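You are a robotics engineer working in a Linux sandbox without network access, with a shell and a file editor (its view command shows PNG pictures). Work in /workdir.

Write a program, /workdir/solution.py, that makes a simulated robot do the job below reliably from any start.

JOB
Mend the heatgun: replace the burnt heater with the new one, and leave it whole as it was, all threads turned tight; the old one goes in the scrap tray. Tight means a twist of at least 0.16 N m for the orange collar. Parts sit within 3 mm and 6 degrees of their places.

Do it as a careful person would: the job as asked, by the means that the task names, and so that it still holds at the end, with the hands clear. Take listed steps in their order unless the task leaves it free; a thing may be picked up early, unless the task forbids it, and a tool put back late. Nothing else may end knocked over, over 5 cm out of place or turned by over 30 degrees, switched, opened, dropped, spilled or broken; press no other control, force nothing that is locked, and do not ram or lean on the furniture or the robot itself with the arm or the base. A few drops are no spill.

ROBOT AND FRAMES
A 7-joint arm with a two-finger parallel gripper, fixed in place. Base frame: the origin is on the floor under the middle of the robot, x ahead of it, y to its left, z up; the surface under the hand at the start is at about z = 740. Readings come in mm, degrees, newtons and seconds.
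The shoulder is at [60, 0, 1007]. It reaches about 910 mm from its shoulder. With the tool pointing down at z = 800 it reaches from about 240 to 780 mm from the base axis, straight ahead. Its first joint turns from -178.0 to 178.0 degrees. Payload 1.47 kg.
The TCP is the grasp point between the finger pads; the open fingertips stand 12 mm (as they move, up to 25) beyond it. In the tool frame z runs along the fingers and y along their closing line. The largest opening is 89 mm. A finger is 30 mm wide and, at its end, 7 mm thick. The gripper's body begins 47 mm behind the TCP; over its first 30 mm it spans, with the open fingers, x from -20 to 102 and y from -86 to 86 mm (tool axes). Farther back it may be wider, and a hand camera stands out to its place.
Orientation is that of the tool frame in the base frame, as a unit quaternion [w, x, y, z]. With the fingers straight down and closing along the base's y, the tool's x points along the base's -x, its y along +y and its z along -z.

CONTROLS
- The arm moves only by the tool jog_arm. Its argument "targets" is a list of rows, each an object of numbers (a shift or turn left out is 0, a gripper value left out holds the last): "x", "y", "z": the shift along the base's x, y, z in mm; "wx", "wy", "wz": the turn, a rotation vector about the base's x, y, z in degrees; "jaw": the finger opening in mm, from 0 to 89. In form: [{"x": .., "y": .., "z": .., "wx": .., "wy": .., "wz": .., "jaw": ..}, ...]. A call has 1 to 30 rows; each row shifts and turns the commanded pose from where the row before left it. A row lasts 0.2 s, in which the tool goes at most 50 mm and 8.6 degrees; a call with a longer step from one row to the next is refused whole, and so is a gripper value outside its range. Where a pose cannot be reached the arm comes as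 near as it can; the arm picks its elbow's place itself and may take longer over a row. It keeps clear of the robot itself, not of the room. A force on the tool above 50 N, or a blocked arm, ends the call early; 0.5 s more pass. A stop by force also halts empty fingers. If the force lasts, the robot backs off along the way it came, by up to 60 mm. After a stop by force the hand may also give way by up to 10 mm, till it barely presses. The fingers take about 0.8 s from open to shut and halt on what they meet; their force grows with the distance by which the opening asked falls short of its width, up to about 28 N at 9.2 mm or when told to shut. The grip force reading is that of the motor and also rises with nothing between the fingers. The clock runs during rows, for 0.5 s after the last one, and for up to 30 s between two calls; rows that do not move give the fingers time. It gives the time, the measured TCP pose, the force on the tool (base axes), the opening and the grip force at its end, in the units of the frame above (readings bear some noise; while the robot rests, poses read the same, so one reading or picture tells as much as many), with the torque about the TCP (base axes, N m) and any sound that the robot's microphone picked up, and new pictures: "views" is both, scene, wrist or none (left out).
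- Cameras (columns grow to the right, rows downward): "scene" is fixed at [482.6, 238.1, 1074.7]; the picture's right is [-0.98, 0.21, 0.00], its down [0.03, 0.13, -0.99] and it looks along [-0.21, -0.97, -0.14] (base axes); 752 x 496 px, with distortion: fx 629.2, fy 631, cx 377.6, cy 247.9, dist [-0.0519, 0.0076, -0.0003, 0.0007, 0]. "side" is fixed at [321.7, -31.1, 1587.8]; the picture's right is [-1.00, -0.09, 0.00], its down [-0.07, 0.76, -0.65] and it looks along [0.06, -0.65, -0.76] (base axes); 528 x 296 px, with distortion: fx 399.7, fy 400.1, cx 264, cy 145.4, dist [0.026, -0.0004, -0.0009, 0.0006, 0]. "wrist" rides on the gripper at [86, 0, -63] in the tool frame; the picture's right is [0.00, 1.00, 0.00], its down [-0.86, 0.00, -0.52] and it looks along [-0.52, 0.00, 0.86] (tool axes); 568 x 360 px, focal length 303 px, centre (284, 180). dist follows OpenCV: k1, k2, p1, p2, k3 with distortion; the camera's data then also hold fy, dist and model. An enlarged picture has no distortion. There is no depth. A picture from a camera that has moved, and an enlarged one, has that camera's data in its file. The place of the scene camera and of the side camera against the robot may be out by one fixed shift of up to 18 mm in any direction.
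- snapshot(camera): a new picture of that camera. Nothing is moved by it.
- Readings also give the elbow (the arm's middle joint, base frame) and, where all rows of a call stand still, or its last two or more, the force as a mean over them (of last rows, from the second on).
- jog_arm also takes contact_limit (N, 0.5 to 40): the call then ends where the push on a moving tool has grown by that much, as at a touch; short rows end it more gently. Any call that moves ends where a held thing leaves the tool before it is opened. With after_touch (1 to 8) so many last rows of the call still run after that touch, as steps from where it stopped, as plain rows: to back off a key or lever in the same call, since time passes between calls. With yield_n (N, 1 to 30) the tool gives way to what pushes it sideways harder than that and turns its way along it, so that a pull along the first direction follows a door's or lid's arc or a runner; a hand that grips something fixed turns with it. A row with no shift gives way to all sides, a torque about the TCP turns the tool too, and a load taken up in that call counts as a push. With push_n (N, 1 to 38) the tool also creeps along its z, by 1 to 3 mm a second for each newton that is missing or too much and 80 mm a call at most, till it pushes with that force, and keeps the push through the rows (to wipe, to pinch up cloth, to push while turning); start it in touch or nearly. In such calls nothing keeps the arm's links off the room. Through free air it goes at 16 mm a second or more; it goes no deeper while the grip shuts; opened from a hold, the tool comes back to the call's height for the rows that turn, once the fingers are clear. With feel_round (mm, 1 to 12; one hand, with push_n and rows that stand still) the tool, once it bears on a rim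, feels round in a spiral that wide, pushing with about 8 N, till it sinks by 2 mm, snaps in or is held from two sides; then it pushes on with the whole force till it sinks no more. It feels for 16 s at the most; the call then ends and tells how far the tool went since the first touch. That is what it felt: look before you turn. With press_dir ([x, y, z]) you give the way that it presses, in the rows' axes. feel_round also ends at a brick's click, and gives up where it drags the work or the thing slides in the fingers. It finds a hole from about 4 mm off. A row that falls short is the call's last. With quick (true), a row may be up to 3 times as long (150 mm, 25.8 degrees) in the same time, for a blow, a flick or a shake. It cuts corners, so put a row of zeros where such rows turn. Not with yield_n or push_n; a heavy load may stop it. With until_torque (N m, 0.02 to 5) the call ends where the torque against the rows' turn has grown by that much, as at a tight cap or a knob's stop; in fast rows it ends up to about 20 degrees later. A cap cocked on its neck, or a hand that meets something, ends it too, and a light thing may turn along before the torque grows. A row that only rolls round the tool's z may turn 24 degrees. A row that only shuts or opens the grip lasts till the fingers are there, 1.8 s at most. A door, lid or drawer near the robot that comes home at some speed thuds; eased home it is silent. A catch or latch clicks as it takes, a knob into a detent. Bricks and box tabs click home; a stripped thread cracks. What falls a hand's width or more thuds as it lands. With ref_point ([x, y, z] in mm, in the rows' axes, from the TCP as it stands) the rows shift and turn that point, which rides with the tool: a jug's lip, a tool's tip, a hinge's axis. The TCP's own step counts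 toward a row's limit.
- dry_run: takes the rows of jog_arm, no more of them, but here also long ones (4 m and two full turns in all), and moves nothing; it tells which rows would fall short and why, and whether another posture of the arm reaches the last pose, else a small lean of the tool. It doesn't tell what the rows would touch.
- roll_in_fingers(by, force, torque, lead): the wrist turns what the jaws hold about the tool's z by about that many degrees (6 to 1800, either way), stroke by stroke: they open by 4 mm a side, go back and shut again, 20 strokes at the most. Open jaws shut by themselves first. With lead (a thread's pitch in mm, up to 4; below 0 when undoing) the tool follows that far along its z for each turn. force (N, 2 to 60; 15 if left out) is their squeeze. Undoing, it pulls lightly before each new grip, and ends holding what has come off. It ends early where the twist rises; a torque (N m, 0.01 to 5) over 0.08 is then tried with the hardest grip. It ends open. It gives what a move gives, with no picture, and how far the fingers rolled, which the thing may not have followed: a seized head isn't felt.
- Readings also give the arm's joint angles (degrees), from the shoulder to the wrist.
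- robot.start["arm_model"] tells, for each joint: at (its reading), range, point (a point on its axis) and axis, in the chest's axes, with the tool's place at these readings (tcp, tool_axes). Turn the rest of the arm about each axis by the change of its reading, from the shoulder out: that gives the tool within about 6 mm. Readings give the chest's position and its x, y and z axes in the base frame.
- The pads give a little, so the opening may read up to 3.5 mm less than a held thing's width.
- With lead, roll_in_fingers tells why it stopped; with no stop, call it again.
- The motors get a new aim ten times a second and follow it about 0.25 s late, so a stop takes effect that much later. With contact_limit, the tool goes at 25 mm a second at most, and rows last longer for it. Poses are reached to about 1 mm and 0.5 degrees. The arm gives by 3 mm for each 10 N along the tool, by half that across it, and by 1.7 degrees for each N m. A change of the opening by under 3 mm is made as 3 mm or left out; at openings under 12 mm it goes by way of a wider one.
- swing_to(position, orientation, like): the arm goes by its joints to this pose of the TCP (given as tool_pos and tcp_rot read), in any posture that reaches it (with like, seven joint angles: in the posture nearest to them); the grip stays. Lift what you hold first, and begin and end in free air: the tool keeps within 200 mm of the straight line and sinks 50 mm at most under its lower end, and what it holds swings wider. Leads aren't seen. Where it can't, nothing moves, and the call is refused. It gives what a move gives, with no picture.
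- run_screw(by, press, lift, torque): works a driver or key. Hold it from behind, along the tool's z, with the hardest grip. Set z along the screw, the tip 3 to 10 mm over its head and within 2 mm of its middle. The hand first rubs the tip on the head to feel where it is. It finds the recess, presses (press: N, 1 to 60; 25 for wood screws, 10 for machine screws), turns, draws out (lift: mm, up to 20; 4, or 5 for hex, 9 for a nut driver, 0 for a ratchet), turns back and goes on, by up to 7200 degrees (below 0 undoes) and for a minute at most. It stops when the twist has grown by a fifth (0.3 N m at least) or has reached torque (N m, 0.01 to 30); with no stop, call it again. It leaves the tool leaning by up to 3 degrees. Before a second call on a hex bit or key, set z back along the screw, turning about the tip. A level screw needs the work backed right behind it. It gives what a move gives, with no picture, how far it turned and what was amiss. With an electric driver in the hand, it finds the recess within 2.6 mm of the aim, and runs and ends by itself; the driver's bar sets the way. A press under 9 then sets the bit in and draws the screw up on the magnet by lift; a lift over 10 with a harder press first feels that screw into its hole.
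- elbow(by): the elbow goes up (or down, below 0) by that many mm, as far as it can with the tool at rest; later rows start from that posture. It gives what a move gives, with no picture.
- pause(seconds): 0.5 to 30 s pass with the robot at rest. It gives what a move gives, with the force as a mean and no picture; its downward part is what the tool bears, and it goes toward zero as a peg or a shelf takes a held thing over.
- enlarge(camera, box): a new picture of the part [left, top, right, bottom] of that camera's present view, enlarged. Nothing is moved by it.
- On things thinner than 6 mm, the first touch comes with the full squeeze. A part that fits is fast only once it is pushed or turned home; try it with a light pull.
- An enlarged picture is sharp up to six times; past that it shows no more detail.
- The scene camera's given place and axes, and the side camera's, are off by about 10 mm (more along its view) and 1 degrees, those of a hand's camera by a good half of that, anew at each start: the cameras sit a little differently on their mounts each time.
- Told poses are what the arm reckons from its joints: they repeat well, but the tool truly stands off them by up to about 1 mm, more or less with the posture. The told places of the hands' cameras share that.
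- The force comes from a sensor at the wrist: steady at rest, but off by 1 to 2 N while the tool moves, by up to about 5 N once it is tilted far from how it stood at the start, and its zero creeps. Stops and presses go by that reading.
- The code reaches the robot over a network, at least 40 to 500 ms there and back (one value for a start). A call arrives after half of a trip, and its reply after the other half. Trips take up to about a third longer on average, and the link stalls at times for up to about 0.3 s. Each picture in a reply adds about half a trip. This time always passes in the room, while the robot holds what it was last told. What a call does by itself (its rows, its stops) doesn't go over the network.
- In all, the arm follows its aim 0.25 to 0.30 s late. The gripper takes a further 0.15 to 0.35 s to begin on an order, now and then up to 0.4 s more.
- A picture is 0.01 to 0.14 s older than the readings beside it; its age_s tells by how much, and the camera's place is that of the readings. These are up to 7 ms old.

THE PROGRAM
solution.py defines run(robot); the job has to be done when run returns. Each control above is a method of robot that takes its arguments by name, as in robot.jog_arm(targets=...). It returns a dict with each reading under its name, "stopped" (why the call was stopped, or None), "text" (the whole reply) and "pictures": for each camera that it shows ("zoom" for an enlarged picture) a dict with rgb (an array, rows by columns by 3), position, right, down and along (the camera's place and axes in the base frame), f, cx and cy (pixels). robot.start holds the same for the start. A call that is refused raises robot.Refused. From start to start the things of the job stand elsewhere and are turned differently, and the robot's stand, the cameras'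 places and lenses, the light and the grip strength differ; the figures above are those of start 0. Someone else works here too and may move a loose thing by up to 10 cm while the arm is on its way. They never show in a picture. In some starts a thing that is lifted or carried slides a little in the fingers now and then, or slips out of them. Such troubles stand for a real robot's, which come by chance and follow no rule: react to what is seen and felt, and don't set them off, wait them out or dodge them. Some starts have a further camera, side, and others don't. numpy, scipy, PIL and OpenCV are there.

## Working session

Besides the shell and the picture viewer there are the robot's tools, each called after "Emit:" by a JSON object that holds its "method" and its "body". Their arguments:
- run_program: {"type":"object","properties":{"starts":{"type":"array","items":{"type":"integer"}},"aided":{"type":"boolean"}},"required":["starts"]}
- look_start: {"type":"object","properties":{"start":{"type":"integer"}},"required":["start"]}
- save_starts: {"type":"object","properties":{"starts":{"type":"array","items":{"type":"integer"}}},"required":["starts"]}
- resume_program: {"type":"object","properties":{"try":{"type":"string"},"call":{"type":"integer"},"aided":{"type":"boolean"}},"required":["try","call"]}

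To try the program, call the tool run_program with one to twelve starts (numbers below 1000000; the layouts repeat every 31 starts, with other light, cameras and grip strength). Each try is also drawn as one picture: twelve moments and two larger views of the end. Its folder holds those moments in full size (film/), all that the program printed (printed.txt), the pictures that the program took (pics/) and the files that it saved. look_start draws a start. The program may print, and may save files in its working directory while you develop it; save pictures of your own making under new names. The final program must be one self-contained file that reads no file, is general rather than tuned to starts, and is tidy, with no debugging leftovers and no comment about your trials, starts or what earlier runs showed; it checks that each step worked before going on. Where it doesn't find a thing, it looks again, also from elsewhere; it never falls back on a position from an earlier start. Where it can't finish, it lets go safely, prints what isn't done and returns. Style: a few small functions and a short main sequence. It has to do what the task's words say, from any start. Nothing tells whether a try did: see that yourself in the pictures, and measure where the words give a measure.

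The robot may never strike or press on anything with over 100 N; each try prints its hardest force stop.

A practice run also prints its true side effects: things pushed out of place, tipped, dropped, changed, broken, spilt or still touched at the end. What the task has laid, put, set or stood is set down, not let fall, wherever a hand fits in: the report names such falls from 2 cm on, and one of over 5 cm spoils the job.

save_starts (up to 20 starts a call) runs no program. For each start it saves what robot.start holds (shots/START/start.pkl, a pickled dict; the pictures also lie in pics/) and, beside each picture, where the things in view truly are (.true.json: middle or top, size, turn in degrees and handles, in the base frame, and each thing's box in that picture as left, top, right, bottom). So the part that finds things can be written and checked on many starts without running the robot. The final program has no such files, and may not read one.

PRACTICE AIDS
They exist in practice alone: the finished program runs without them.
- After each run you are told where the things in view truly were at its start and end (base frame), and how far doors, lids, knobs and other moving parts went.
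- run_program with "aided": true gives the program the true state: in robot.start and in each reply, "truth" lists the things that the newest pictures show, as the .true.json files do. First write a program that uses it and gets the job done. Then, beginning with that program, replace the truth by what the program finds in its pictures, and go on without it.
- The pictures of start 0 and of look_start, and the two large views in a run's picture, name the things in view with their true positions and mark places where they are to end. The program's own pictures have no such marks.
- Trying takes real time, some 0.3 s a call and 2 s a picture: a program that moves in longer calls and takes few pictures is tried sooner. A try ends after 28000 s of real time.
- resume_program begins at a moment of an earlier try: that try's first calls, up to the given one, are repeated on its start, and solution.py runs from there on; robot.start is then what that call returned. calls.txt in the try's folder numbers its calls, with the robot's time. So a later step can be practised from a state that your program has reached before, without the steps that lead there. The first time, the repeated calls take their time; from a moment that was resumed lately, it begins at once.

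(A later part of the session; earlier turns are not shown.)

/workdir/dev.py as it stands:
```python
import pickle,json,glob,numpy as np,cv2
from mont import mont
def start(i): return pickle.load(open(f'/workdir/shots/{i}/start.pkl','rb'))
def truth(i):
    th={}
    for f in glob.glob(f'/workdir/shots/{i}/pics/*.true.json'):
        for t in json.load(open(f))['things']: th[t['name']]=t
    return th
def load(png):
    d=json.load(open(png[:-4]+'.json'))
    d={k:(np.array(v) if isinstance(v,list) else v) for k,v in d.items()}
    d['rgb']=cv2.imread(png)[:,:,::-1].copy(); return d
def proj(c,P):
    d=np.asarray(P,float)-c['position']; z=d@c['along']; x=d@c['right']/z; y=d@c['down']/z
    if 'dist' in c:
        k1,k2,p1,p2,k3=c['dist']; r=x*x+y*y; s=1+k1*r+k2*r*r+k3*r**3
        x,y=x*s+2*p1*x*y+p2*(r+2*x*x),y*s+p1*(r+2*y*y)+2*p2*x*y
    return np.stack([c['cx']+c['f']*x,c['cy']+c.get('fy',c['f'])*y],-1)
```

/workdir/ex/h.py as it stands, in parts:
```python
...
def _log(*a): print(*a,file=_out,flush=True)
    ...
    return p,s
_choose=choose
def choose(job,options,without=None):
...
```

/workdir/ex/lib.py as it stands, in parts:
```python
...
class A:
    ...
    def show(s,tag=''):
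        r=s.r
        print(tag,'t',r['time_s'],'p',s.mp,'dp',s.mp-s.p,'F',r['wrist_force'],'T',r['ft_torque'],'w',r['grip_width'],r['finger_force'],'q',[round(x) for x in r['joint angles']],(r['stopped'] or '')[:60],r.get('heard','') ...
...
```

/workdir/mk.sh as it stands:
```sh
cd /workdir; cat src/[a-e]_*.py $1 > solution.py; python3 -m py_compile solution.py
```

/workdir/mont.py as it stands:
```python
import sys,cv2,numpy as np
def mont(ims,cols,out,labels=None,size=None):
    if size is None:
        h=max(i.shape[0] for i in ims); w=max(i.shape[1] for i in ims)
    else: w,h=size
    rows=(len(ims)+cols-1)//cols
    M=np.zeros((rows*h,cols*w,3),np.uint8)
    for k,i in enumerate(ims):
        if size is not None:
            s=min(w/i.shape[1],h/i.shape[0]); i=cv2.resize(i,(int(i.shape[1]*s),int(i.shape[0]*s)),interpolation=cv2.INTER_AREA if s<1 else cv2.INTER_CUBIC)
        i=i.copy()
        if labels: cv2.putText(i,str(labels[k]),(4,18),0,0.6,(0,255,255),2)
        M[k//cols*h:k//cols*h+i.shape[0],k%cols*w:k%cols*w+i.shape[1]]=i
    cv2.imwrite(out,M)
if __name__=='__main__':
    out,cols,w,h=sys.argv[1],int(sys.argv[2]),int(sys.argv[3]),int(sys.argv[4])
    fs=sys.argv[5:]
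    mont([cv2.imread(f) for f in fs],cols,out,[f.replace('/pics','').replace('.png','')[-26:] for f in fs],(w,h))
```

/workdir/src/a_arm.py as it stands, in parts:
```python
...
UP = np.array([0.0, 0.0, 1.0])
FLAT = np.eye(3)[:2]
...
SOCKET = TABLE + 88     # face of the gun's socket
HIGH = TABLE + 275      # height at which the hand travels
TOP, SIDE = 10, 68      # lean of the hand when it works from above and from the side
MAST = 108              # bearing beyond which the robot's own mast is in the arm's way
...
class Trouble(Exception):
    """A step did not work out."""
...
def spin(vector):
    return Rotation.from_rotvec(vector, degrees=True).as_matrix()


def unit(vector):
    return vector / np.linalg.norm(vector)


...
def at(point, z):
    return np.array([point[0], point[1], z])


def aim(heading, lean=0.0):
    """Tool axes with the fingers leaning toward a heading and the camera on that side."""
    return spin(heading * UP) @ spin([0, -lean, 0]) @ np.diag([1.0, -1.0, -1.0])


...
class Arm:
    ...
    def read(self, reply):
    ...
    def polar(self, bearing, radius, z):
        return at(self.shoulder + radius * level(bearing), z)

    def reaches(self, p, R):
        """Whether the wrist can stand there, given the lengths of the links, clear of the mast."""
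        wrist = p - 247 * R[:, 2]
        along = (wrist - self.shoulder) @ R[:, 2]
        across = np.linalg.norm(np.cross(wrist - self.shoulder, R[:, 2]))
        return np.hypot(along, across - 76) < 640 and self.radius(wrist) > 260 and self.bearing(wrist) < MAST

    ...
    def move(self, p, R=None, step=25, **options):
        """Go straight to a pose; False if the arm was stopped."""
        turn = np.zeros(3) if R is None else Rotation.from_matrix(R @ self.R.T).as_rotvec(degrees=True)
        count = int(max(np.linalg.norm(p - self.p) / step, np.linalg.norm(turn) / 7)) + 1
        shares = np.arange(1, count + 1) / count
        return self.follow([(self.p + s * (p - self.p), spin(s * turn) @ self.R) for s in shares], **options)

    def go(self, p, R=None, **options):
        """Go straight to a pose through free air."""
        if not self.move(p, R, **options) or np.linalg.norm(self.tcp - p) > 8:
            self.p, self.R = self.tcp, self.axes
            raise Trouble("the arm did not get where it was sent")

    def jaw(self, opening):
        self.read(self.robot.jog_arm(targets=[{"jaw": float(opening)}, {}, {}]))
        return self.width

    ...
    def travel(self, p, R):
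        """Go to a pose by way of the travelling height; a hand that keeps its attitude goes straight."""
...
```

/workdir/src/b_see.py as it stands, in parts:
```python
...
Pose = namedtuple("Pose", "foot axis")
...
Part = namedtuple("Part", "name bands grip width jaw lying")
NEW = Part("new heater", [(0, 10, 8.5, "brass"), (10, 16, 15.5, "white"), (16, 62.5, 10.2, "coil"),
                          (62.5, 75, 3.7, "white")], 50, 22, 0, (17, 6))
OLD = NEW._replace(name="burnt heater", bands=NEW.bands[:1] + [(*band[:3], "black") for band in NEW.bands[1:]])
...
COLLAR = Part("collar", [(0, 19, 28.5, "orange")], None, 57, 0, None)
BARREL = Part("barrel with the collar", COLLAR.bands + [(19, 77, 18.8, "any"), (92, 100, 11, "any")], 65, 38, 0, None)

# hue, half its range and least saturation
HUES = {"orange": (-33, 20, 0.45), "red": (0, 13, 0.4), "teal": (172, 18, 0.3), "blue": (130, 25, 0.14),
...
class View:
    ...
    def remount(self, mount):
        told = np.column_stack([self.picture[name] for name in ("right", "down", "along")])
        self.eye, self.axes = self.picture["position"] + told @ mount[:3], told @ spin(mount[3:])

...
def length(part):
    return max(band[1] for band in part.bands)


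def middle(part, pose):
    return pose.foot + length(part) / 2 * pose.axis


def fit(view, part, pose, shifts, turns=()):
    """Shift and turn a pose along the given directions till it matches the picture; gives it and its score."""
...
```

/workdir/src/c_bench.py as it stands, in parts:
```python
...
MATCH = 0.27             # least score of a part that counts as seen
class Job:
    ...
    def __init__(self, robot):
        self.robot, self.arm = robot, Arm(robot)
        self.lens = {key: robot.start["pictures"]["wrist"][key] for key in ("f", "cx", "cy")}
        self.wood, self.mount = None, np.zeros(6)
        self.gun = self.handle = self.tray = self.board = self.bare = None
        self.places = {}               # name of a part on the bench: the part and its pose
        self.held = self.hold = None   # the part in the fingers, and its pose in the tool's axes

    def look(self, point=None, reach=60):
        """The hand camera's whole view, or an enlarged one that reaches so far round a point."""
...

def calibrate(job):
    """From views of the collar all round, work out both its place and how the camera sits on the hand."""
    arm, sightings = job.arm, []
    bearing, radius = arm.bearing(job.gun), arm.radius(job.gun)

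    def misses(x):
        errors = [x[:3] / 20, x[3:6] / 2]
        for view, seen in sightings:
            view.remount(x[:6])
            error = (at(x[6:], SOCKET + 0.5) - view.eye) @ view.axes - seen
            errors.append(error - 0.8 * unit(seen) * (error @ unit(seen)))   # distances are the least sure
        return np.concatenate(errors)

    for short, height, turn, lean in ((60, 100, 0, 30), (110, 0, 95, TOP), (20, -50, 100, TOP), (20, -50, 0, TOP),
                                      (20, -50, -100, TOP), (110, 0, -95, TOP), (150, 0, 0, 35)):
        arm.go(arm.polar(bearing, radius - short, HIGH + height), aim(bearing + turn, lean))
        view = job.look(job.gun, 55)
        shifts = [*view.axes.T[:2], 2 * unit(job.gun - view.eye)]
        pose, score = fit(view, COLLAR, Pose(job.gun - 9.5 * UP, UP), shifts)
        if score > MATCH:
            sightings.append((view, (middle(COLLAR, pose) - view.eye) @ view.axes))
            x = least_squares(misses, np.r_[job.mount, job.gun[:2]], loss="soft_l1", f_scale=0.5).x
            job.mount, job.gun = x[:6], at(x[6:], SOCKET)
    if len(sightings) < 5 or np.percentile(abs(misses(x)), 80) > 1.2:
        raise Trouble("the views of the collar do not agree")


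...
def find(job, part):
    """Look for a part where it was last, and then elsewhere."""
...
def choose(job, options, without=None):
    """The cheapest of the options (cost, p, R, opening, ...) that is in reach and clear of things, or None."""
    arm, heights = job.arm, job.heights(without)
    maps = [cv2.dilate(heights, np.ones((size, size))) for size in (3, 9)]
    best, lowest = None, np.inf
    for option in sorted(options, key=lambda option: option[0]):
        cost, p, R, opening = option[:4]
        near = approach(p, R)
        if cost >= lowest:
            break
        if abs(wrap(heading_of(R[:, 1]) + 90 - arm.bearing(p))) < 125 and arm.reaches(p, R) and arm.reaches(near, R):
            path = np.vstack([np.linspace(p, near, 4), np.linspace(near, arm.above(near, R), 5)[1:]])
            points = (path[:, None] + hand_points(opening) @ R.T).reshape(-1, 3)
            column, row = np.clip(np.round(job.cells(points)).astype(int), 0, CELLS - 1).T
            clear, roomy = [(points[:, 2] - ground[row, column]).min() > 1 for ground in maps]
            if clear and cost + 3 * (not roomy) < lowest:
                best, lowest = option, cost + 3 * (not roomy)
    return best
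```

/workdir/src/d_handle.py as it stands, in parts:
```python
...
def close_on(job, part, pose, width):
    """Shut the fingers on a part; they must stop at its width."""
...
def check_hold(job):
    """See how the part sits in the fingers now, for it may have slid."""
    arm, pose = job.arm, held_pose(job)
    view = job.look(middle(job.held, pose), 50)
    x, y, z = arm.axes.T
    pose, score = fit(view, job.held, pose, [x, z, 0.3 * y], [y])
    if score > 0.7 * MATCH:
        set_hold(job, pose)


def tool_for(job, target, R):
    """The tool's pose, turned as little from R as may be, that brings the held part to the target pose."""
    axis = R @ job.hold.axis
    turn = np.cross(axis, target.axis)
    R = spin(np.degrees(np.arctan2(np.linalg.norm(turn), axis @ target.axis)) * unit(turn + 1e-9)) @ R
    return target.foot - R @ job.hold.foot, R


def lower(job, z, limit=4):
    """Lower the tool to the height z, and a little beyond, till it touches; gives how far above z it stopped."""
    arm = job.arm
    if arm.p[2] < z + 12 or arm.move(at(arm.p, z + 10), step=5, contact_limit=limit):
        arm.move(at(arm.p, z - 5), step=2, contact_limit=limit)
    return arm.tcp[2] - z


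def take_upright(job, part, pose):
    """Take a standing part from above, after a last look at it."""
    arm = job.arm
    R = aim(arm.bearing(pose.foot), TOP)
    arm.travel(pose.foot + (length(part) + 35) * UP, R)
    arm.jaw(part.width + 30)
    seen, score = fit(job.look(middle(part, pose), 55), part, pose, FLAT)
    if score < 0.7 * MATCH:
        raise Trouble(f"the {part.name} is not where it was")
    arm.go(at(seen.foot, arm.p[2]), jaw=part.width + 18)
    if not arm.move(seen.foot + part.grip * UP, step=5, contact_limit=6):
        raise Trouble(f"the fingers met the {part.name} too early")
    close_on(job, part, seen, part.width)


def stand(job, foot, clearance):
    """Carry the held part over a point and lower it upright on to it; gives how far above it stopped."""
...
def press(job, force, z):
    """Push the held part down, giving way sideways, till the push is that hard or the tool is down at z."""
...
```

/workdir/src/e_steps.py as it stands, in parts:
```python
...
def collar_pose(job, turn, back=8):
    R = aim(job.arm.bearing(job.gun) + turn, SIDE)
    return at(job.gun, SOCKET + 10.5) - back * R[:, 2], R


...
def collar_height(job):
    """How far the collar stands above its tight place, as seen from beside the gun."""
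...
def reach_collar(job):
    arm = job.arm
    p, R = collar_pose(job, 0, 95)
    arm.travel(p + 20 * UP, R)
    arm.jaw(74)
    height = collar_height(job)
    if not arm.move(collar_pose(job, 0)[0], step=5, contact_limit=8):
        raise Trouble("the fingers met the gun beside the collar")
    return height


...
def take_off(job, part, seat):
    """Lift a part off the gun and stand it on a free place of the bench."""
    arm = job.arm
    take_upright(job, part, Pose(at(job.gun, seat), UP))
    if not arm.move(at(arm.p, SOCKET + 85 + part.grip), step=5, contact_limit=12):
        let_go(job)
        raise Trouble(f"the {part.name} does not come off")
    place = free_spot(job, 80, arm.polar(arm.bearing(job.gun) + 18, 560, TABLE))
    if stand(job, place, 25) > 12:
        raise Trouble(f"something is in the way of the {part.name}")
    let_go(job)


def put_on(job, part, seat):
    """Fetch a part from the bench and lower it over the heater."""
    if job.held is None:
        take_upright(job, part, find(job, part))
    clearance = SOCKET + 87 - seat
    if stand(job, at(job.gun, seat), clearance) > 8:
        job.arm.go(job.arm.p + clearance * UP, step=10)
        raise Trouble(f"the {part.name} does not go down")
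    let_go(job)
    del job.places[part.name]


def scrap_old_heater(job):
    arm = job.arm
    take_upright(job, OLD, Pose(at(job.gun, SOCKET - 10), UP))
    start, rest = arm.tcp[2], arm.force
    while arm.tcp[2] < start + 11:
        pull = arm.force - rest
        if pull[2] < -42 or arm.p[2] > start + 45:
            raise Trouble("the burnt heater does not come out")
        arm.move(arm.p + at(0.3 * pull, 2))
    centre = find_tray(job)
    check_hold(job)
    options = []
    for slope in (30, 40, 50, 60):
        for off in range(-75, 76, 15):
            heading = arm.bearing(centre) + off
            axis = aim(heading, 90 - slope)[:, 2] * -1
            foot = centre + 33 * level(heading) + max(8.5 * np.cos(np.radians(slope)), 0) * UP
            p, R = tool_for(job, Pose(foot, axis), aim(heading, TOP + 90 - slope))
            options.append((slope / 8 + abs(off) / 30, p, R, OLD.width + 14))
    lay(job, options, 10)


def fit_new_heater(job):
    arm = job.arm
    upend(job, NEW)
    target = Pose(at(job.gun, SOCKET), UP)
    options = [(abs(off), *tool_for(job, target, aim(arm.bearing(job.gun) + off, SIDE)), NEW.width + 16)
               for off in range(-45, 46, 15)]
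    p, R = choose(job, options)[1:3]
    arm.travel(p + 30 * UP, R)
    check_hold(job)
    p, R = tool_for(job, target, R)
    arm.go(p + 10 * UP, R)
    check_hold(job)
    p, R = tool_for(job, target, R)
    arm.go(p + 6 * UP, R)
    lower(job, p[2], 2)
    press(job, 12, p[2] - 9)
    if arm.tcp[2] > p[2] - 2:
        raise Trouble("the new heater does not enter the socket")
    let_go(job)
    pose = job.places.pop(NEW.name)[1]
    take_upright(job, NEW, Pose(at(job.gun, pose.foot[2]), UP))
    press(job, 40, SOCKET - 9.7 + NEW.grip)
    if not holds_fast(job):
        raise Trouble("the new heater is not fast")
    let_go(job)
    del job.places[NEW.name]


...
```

View /workdir/runs/015_start6/film.png

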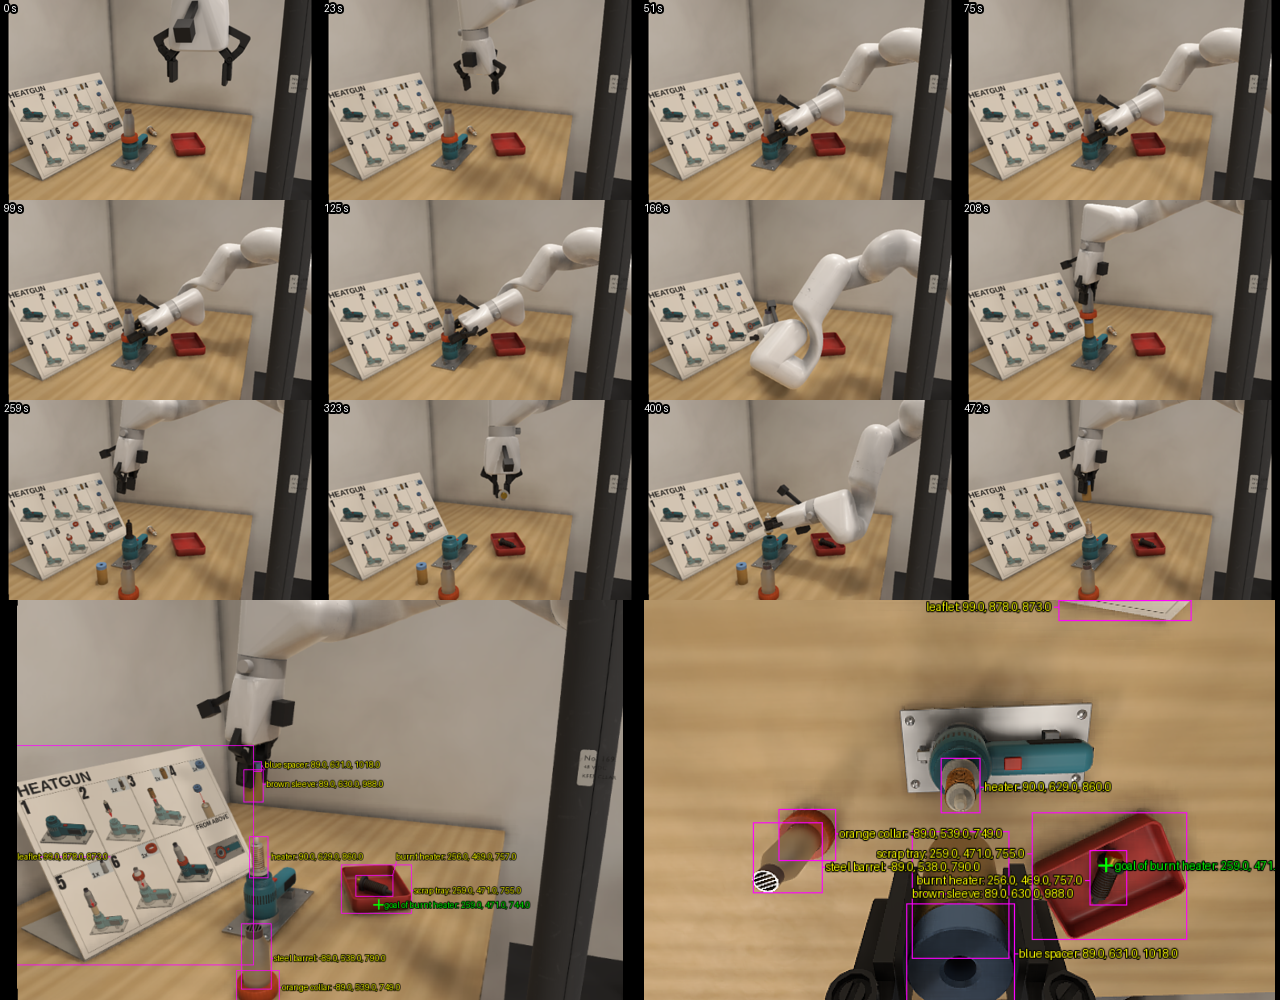

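```bash
cd /workdir && r=runs/015_start6; python3 mont.py v/a.png 3 568 360 $r/fit005.jpg $r/fit010.jpg $r/fit011.jpg $r/fit012.jpg $r/fit013.jpg $r/fit014.jpg $r/fit024.jpg $r/fit026.jpg $r/fit027.jpg; cat off.py; cat $r/calls.txt | sed -n 1,3p | cut -c1-300; ls $r $r/pics | head -70
```

```text
import json,glob,time,re
from dev import *
np.set_printoptions(precision=2,suppress=True,linewidth=170)
import os
for f in sorted(glob.glob('/workdir/src/[a-e]_*.py')): exec(open(f).read())
def dataset(d):
    log=json.load(open(d+'/log.json')); fs=[f for f in sorted(glob.glob(d+'/pics/*.png')) if '/000_' not in f]; out={}
    for e in log:
        e['wide']=load(fs.pop(0)); e['z']=load(fs.pop(0)) if e['zoom'] else None; out[e['tag']]=e
    return out
def draw(view,part,pose,im=None,col=(0,255,0)):
    im=view.picture['rgb'][:,:,::-1].copy() if im is None else im
    for c,p,n,s in outline(view,part,pose):
        for q in p[::2]: cv2.circle(im,(int(round(q[0]*16)),int(round(q[1]*16))),12,col,-1,cv2.LINE_AA,4)
    return im
DIRS=[os.path.dirname(f) for f in sorted(glob.glob('/workdir/runs/01[34]_*/log.json'))]
1 1.2 s jog_arm
2 3.4 s jog_arm
3 5.8 s swing_to
runs/015_start6:
calls.txt
film
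film.png
fit001.jpg
fit002.jpg
fit003.jpg
fit004.jpg
fit005.jpg
fit006.jpg
fit007.jpg
fit008.jpg
fit009.jpg
fit010.jpg
fit011.jpg
fit012.jpg
fit013.jpg
fit014.jpg
fit015.jpg
fit016.jpg
fit017.jpg
fit018.jpg
fit019.jpg
fit020.jpg
fit021.jpg
fit022.jpg
fit023.jpg
fit024.jpg
fit025.jpg
fit026.jpg
fit027.jpg
fit028.jpg
fit029.jpg
fit030.jpg
map.png
out.txt
pics
printed.txt
solution.py

runs/015_start6/pics:
000_scene.json
000_scene.png
000_side.json
000_side.png
000_wrist.json
000_wrist.png
005_wrist.json
005_wrist.png
006_zoom.json
006_zoom.png
008_zoom.json
008_zoom.png
011_zoom.json
011_zoom.png
013_zoom.json
013_zoom.png
016_zoom.json
016_zoom.png
018_zoom.json
018_zoom.png
021_zoom.json
021_zoom.png
023_zoom.json
023_zoom.png
026_wrist.json
026_wrist.png
028_wrist.json
028_wrist.png
030_wrist.json
```

View /workdir/v/a.png

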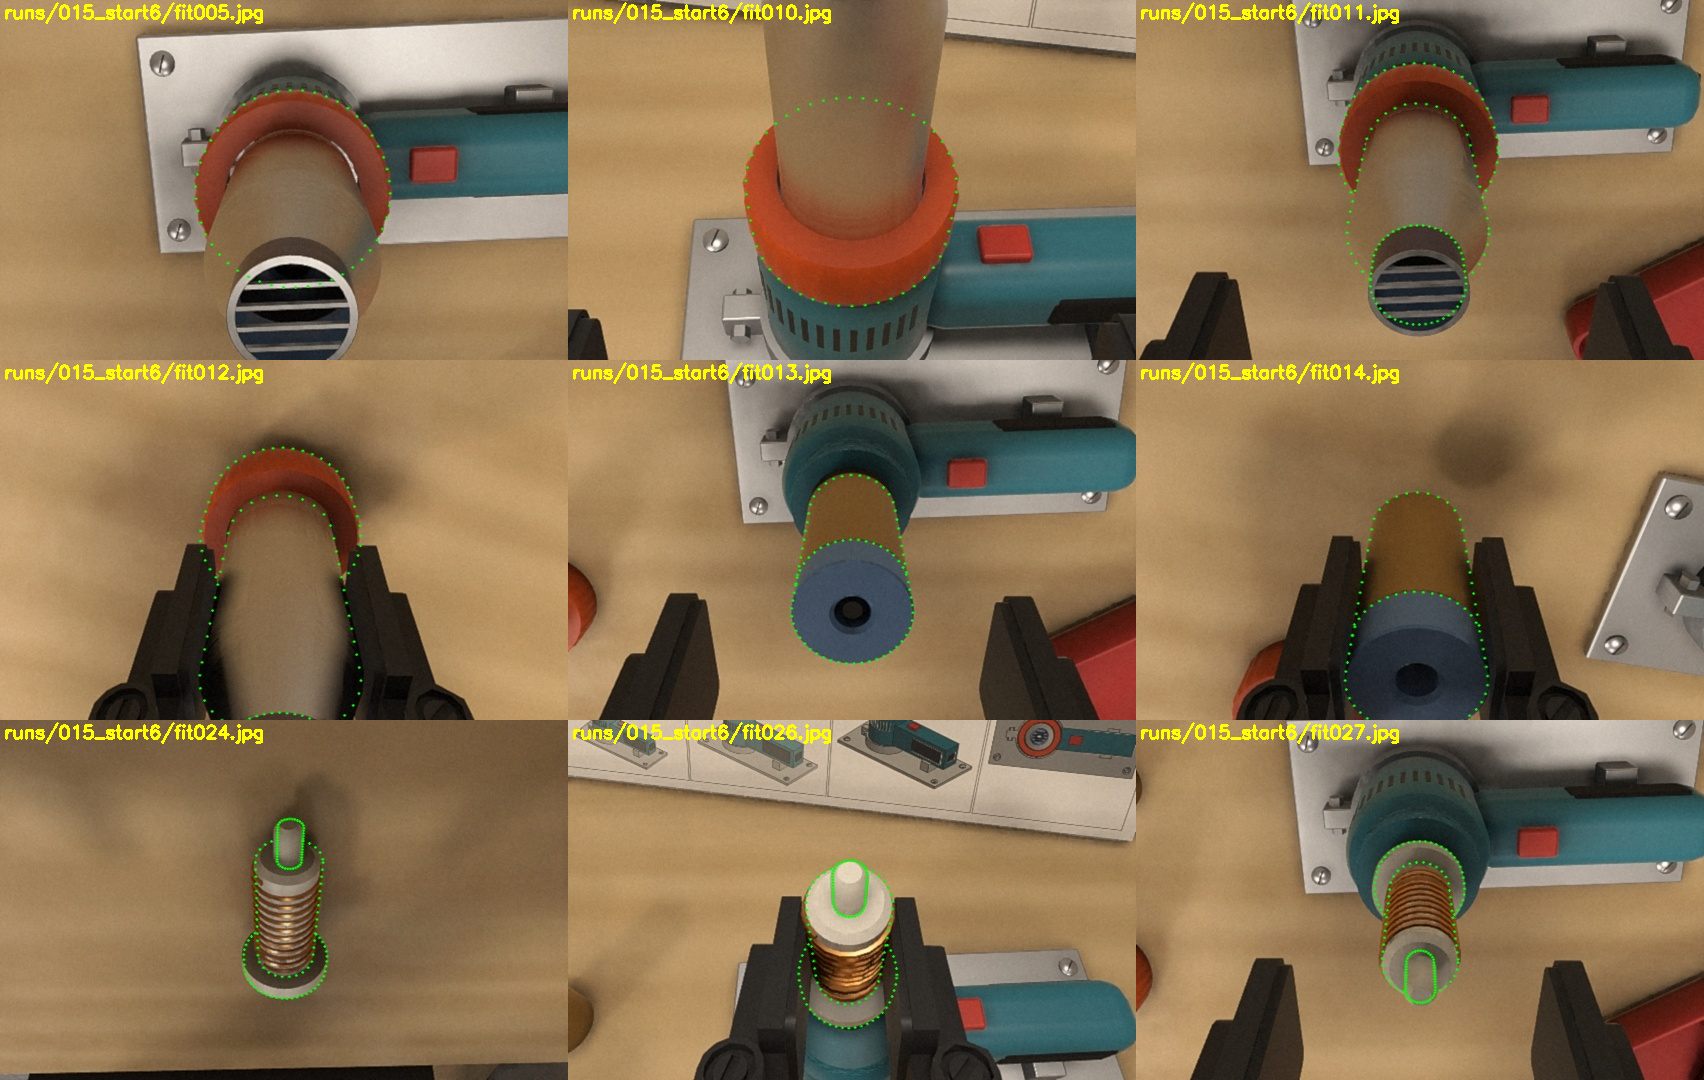

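```bash
cd /workdir && python3 - <<'E'
import re
def sub(f,a,b):
    s=open(f).read(); assert s.count(a)==1,(f,a,s.count(a)); open(f,'w').write(s.replace(a,b))
def subfn(f,name,new):
    s=open(f).read(); m=re.search(r'^def %s\(.*?(?=^\S|\Z)'%name,s.replace('\ndef %s('%name,'\ndef %s('%name),re.S|re.M)
    i=s.index('def %s('%name); j=re.search(r'\n\n\n|\Z',s[i:]).start()+i
    open(f,'w').write(s[:i]+new.strip('\n')+s[j:])
open('ed.py','w').write('''import re
def sub(f,a,b):
    f='/workdir/src/'+f if '/' not in f else f
    s=open(f).read(); assert s.count(a)==1,(f,a,s.count(a)); open(f,'w').write(s.replace(a,b))
def subfn(f,name,new):
    f='/workdir/src/'+f if '/' not in f else f
    s=open(f).read(); i=s.index('\\ndef %s('%name)+1; j=re.search(r'\\n\\n\\n|\\n*\\Z',s[i:]).start()+i
    open(f,'w').write(s[:i]+new.strip('\\n')+s[j:])
''')
E
python3 - <<'E'
import sys; sys.path.insert(0,'/workdir')
from ed import *
sub('a_arm.py','''        return np.hypot(along, across - 76) < 640 and self.radius(wrist) > 260 and self.bearing(wrist) < MAST''',
'''        return np.hypot(along, across - 76) < 640 and self.radius(wrist) > 300 and self.bearing(wrist) < MAST''')
sub('a_arm.py','''    def jaw(self, opening):''','''    def settle(self, p):
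        """Take out what the joints' friction leaves of the way to a point close by."""
        for _ in range(3):
            if np.linalg.norm(p - self.tcp) > 0.5:
                self.move(self.p + 0.8 * (p - self.tcp))

    def jaw(self, opening):''')
sub('c_bench.py','''        self.wood, self.mount = None, np.zeros(6)''','''        self.wood, self.mount, self.sightings = None, np.zeros(6), []''')
subfn('c_bench.py','calibrate','''
def sight(job, part, seat):
    """Look at a part that sits on the gun at a known height; False if it is not seen there.

    All such views together tell both where the gun is and how the camera sits on the hand.
    """
    def misses(x):
        errors = [x[:3] / 20, x[3:6] / 2]
        for view, seen, height in job.sightings:
            view.remount(x[:6])
            error = (at(x[6:], height) - view.eye) @ view.axes - seen
            errors.append(error - 0.8 * unit(seen) * (error @ unit(seen)))   # distances are the least sure
        return np.concatenate(errors)

    pose = Pose(at(job.gun, seat), UP)
    centre = middle(part, pose)
    view = job.look(centre, 55)
    pose, score = fit(view, part, pose, [*view.axes.T[:2], 2 * unit(centre - view.eye)])
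    if score < MATCH:
        return False
    job.sightings.append((view, (middle(part, pose) - view.eye) @ view.axes, centre[2]))
    x = least_squares(misses, np.r_[job.mount, job.gun[:2]], loss="soft_l1", f_scale=0.5).x
    job.mount, job.gun = x[:6], at(x[6:], SOCKET)
    return np.percentile(abs(misses(x)), 80) < 1.2


def calibrate(job):
    """Sight the collar from all round."""
    arm, good = job.arm, []
    bearing, radius = arm.bearing(job.gun), arm.radius(job.gun)
    for short, height, turn, lean in ((60, 100, 0, 30), (110, 0, 95, TOP), (20, -50, 100, TOP), (-25, -50, 0, TOP),
                                      (20, -50, -100, TOP), (110, 0, -95, TOP), (130, -30, 0, TOP), (150, 0, 0, 35)):
        arm.go(arm.polar(bearing, radius - short, HIGH + height), aim(bearing + turn, lean))
        good.append(sight(job, COLLAR, SOCKET - 9))
    if sum(good) < 6:
        job.sightings = []
        raise Trouble("the views of the collar do not agree")
''')
sub('c_bench.py','''arm.bearing(p))) < 125 and''','''arm.bearing(p))) < 160 and''')
sub('b_see.py','''BARREL = Part("barrel with the collar", COLLAR.bands + [(19, 77, 18.8, "any"), (92, 100, 11, "any")], 65, 38, 0, None)
''','''BARREL = Part("barrel with the collar", COLLAR.bands + [(19, 77, 18.8, "any"), (92, 100, 11, "any")], 65, 38, 0, None)
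LIFTED = {BARREL.name: BARREL._replace(bands=[(-9, 10, 28.5, "orange"), (10, 77, 18.8, "any"), BARREL.bands[2]])}
''')
sub('d_handle.py','''    pose, score = fit(view, job.held, pose, [x, z, 0.3 * y], [y])''','''    pose, score = fit(view, LIFTED.get(job.held.name, job.held), pose, [x, z, 0.3 * y], [y])''')
subfn('d_handle.py','take_upright','''
def hover(job, part, foot):
    """Bring the open hand over a standing part."""
    arm = job.arm
    arm.travel(foot + (length(part) + 35) * UP, aim(arm.bearing(foot), TOP))
    arm.jaw(part.width + 30)


def take_upright(job, part, foot):
    """Come down on a standing part and grip it."""
    arm = job.arm
    arm.go(at(foot, arm.p[2]), jaw=part.width + 18)
    if not arm.move(foot + part.grip * UP, step=5, contact_limit=6):
        raise Trouble(f"the fingers met the {part.name} too early")
    arm.settle(foot + part.grip * UP)
    close_on(job, part, Pose(foot, UP), part.width)


def take_from_gun(job, part, seat):
    hover(job, part, at(job.gun, seat))
    if part is not BARREL and not sight(job, part, seat):
        raise Trouble(f"the {part.name} is not seen on the gun")
    take_upright(job, part, at(job.gun, seat))
    if part is not BARREL:
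        sight(job, part, seat)


def take_from_bench(job, part, pose):
    hover(job, part, pose.foot)
    pose, score = fit(job.look(middle(part, pose), 55), part, pose, FLAT)
    if score < MATCH:
        raise Trouble(f"the {part.name} is not where it was")
    take_upright(job, part, pose.foot)
''')
subfn('d_handle.py','stand','''
def carry_over(job, foot, clearance):
    """Carry the held part upright to above a point; gives the tool's position for setting it there."""
    arm = job.arm
    p, R = tool_for(job, Pose(foot + clearance * UP, UP), aim(arm.bearing(foot), TOP))
    arm.travel(p, R)
    check_hold(job)
    p, R = tool_for(job, Pose(foot, UP), R)
    arm.go(p + clearance * UP, R)
    return p


SEARCH = [(0, 0), (1.2, 0), (-1.2, 0), (0, 1.2), (0, -1.2), (2.4, 0), (-2.4, 0), (1.5, 1.5), (-1.5, -1.5),
          (1.5, -1.5), (-1.5, 1.5), (0, 2.4), (0, -2.4), (3.6, 0), (-3.6, 0)]


def feel_down(job, p, slack):
    """Lower the held part till the tool is at p; where it is stopped short, try a little to each side."""
    arm, deepest = job.arm, np.inf
    frame = spin(arm.bearing(p) * UP)[:, :2]
    for _ in range(3):
        for offset in SEARCH:
            arm.settle(at(p + frame @ offset, arm.tcp[2]))
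            short = lower(job, p[2], 3)
            if short < slack:
                return True
            arm.move(arm.p + 3 * UP)
            if short < deepest - 3:
                p, deepest = p + frame @ offset, short
                if any(offset):
                    break
        else:
            break
    return False
''')
sub('e_steps.py','''    take_upright(job, part, Pose(at(job.gun, seat), UP))
    if not arm.move(at(arm.p, SOCKET + 85''','''    take_from_gun(job, part, seat)
    if not arm.move(at(arm.p, SOCKET + 85''')
sub('e_steps.py','''    if stand(job, place, 25) > 12:''','''    if lower(job, carry_over(job, place, 30)[2]) > 12:''')
sub('e_steps.py','''        take_upright(job, part, find(job, part))''','''        take_from_bench(job, part, find(job, part))''')
sub('e_steps.py','''    if stand(job, at(job.gun, seat), clearance) > 8:''','''    if not feel_down(job, carry_over(job, at(job.gun, seat), clearance), 8 if part is BARREL else 4):''')
sub('e_steps.py','''    take_upright(job, OLD, Pose(at(job.gun, SOCKET - 10), UP))''','''    take_from_gun(job, OLD, SOCKET - 10)''')
sub('e_steps.py','''    take_upright(job, NEW, Pose(at(job.gun, pose.foot[2]), UP))
    press(job, 40, SOCKET - 9.7 + NEW.grip)''','''    hover(job, NEW, at(job.gun, SOCKET - 5))
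    take_upright(job, NEW, at(job.gun, SOCKET - 5))
    press(job, 38, SOCKET - 18 + NEW.grip)''')
sub('e_steps.py','''    pose = job.places.pop(NEW.name)[1]
''','''    del job.places[NEW.name]
''')
sub('e_steps.py','''    height = collar_height(job)
    if not arm.move(collar_pose(job, 0)[0], step=5, contact_limit=8):
        raise Trouble("the fingers met the gun beside the collar")
    return height''','''    if not arm.move(collar_pose(job, 0)[0], step=5, contact_limit=8):
        raise Trouble("the fingers met the gun beside the collar")''')
sub('/workdir/ex/h.py','''_choose=choose''','''_sight=sight
def sight(job,part,seat):
    r=_sight(job,part,seat); _log('  sight',r,'gun',job.gun,'mount',job.mount)
    if part.name=='burnt heater':
        for view,seen,h in job.sightings:
            view.remount(job.mount); _log('     res',(at(job.gun,h)-view.eye)@view.axes-seen,'seen',seen)
        _pk.dump([({k:v for k,v in view.picture.items() if k!='rgb'},seen,h) for view,seen,h in job.sightings],open('sight.pkl','wb'))
    return r
_choose=choose''')
E
sh mk.sh ex/h.py; cat > show.sh <<'E'
# show.sh run [pattern]: condensed log
cut -c1-${W:-170} $1/out.txt | grep -v "stroke<unscrew\|jaw<grip_collar\|holds_fast<unscrew\|jaw<unscrew\|rise<travel\|swing<\|  state\|travel<" | sed 's/q\[[-0-9,]*\]//; s/  */ /g'
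E
```

```text
(no output)
```

Emit:
{"method": "run_program", "body": {"starts": [6], "aided": true}}

```text
start 6: the program ran to its end; ended at 653 s after 392 calls; force stops 1, the hardest at 50 N; side effects: none; picture: runs/016_start6/film.png
truly, at the start (base frame, mm): steel barrel middle [90.0, 628.0, 878.0], turned 0.0 degrees; heater middle [330.0, 649.0, 753.0], turned -129.0 degrees; orange collar middle [90.0, 628.0, 829.0], turned 0.0 degrees; gun scrap top [259.0, 471.0, 744.0], turned 29.0 degrees
truly, at the end (base frame, mm): steel barrel middle [90.0, 629.0, 878.0], turned 0.0 degrees; heater middle [90.0, 628.0, 856.0], turned -100.0 degrees; orange collar middle [90.0, 628.0, 829.0], turned 6.0 degrees; burnt heater middle [254.0, 471.0, 757.0], turned -5.0 degrees; gun scrap top [259.0, 471.0, 744.0], turned 29.0 degrees; scrap tray middle [259.0, 471.0, 755.0], turned 29.0 degrees; leaflet middle [99.0, 878.0, 873.0], turned -11.0 degrees
The collar is tight: 0.32 N m.
The heatgun is mended.
```

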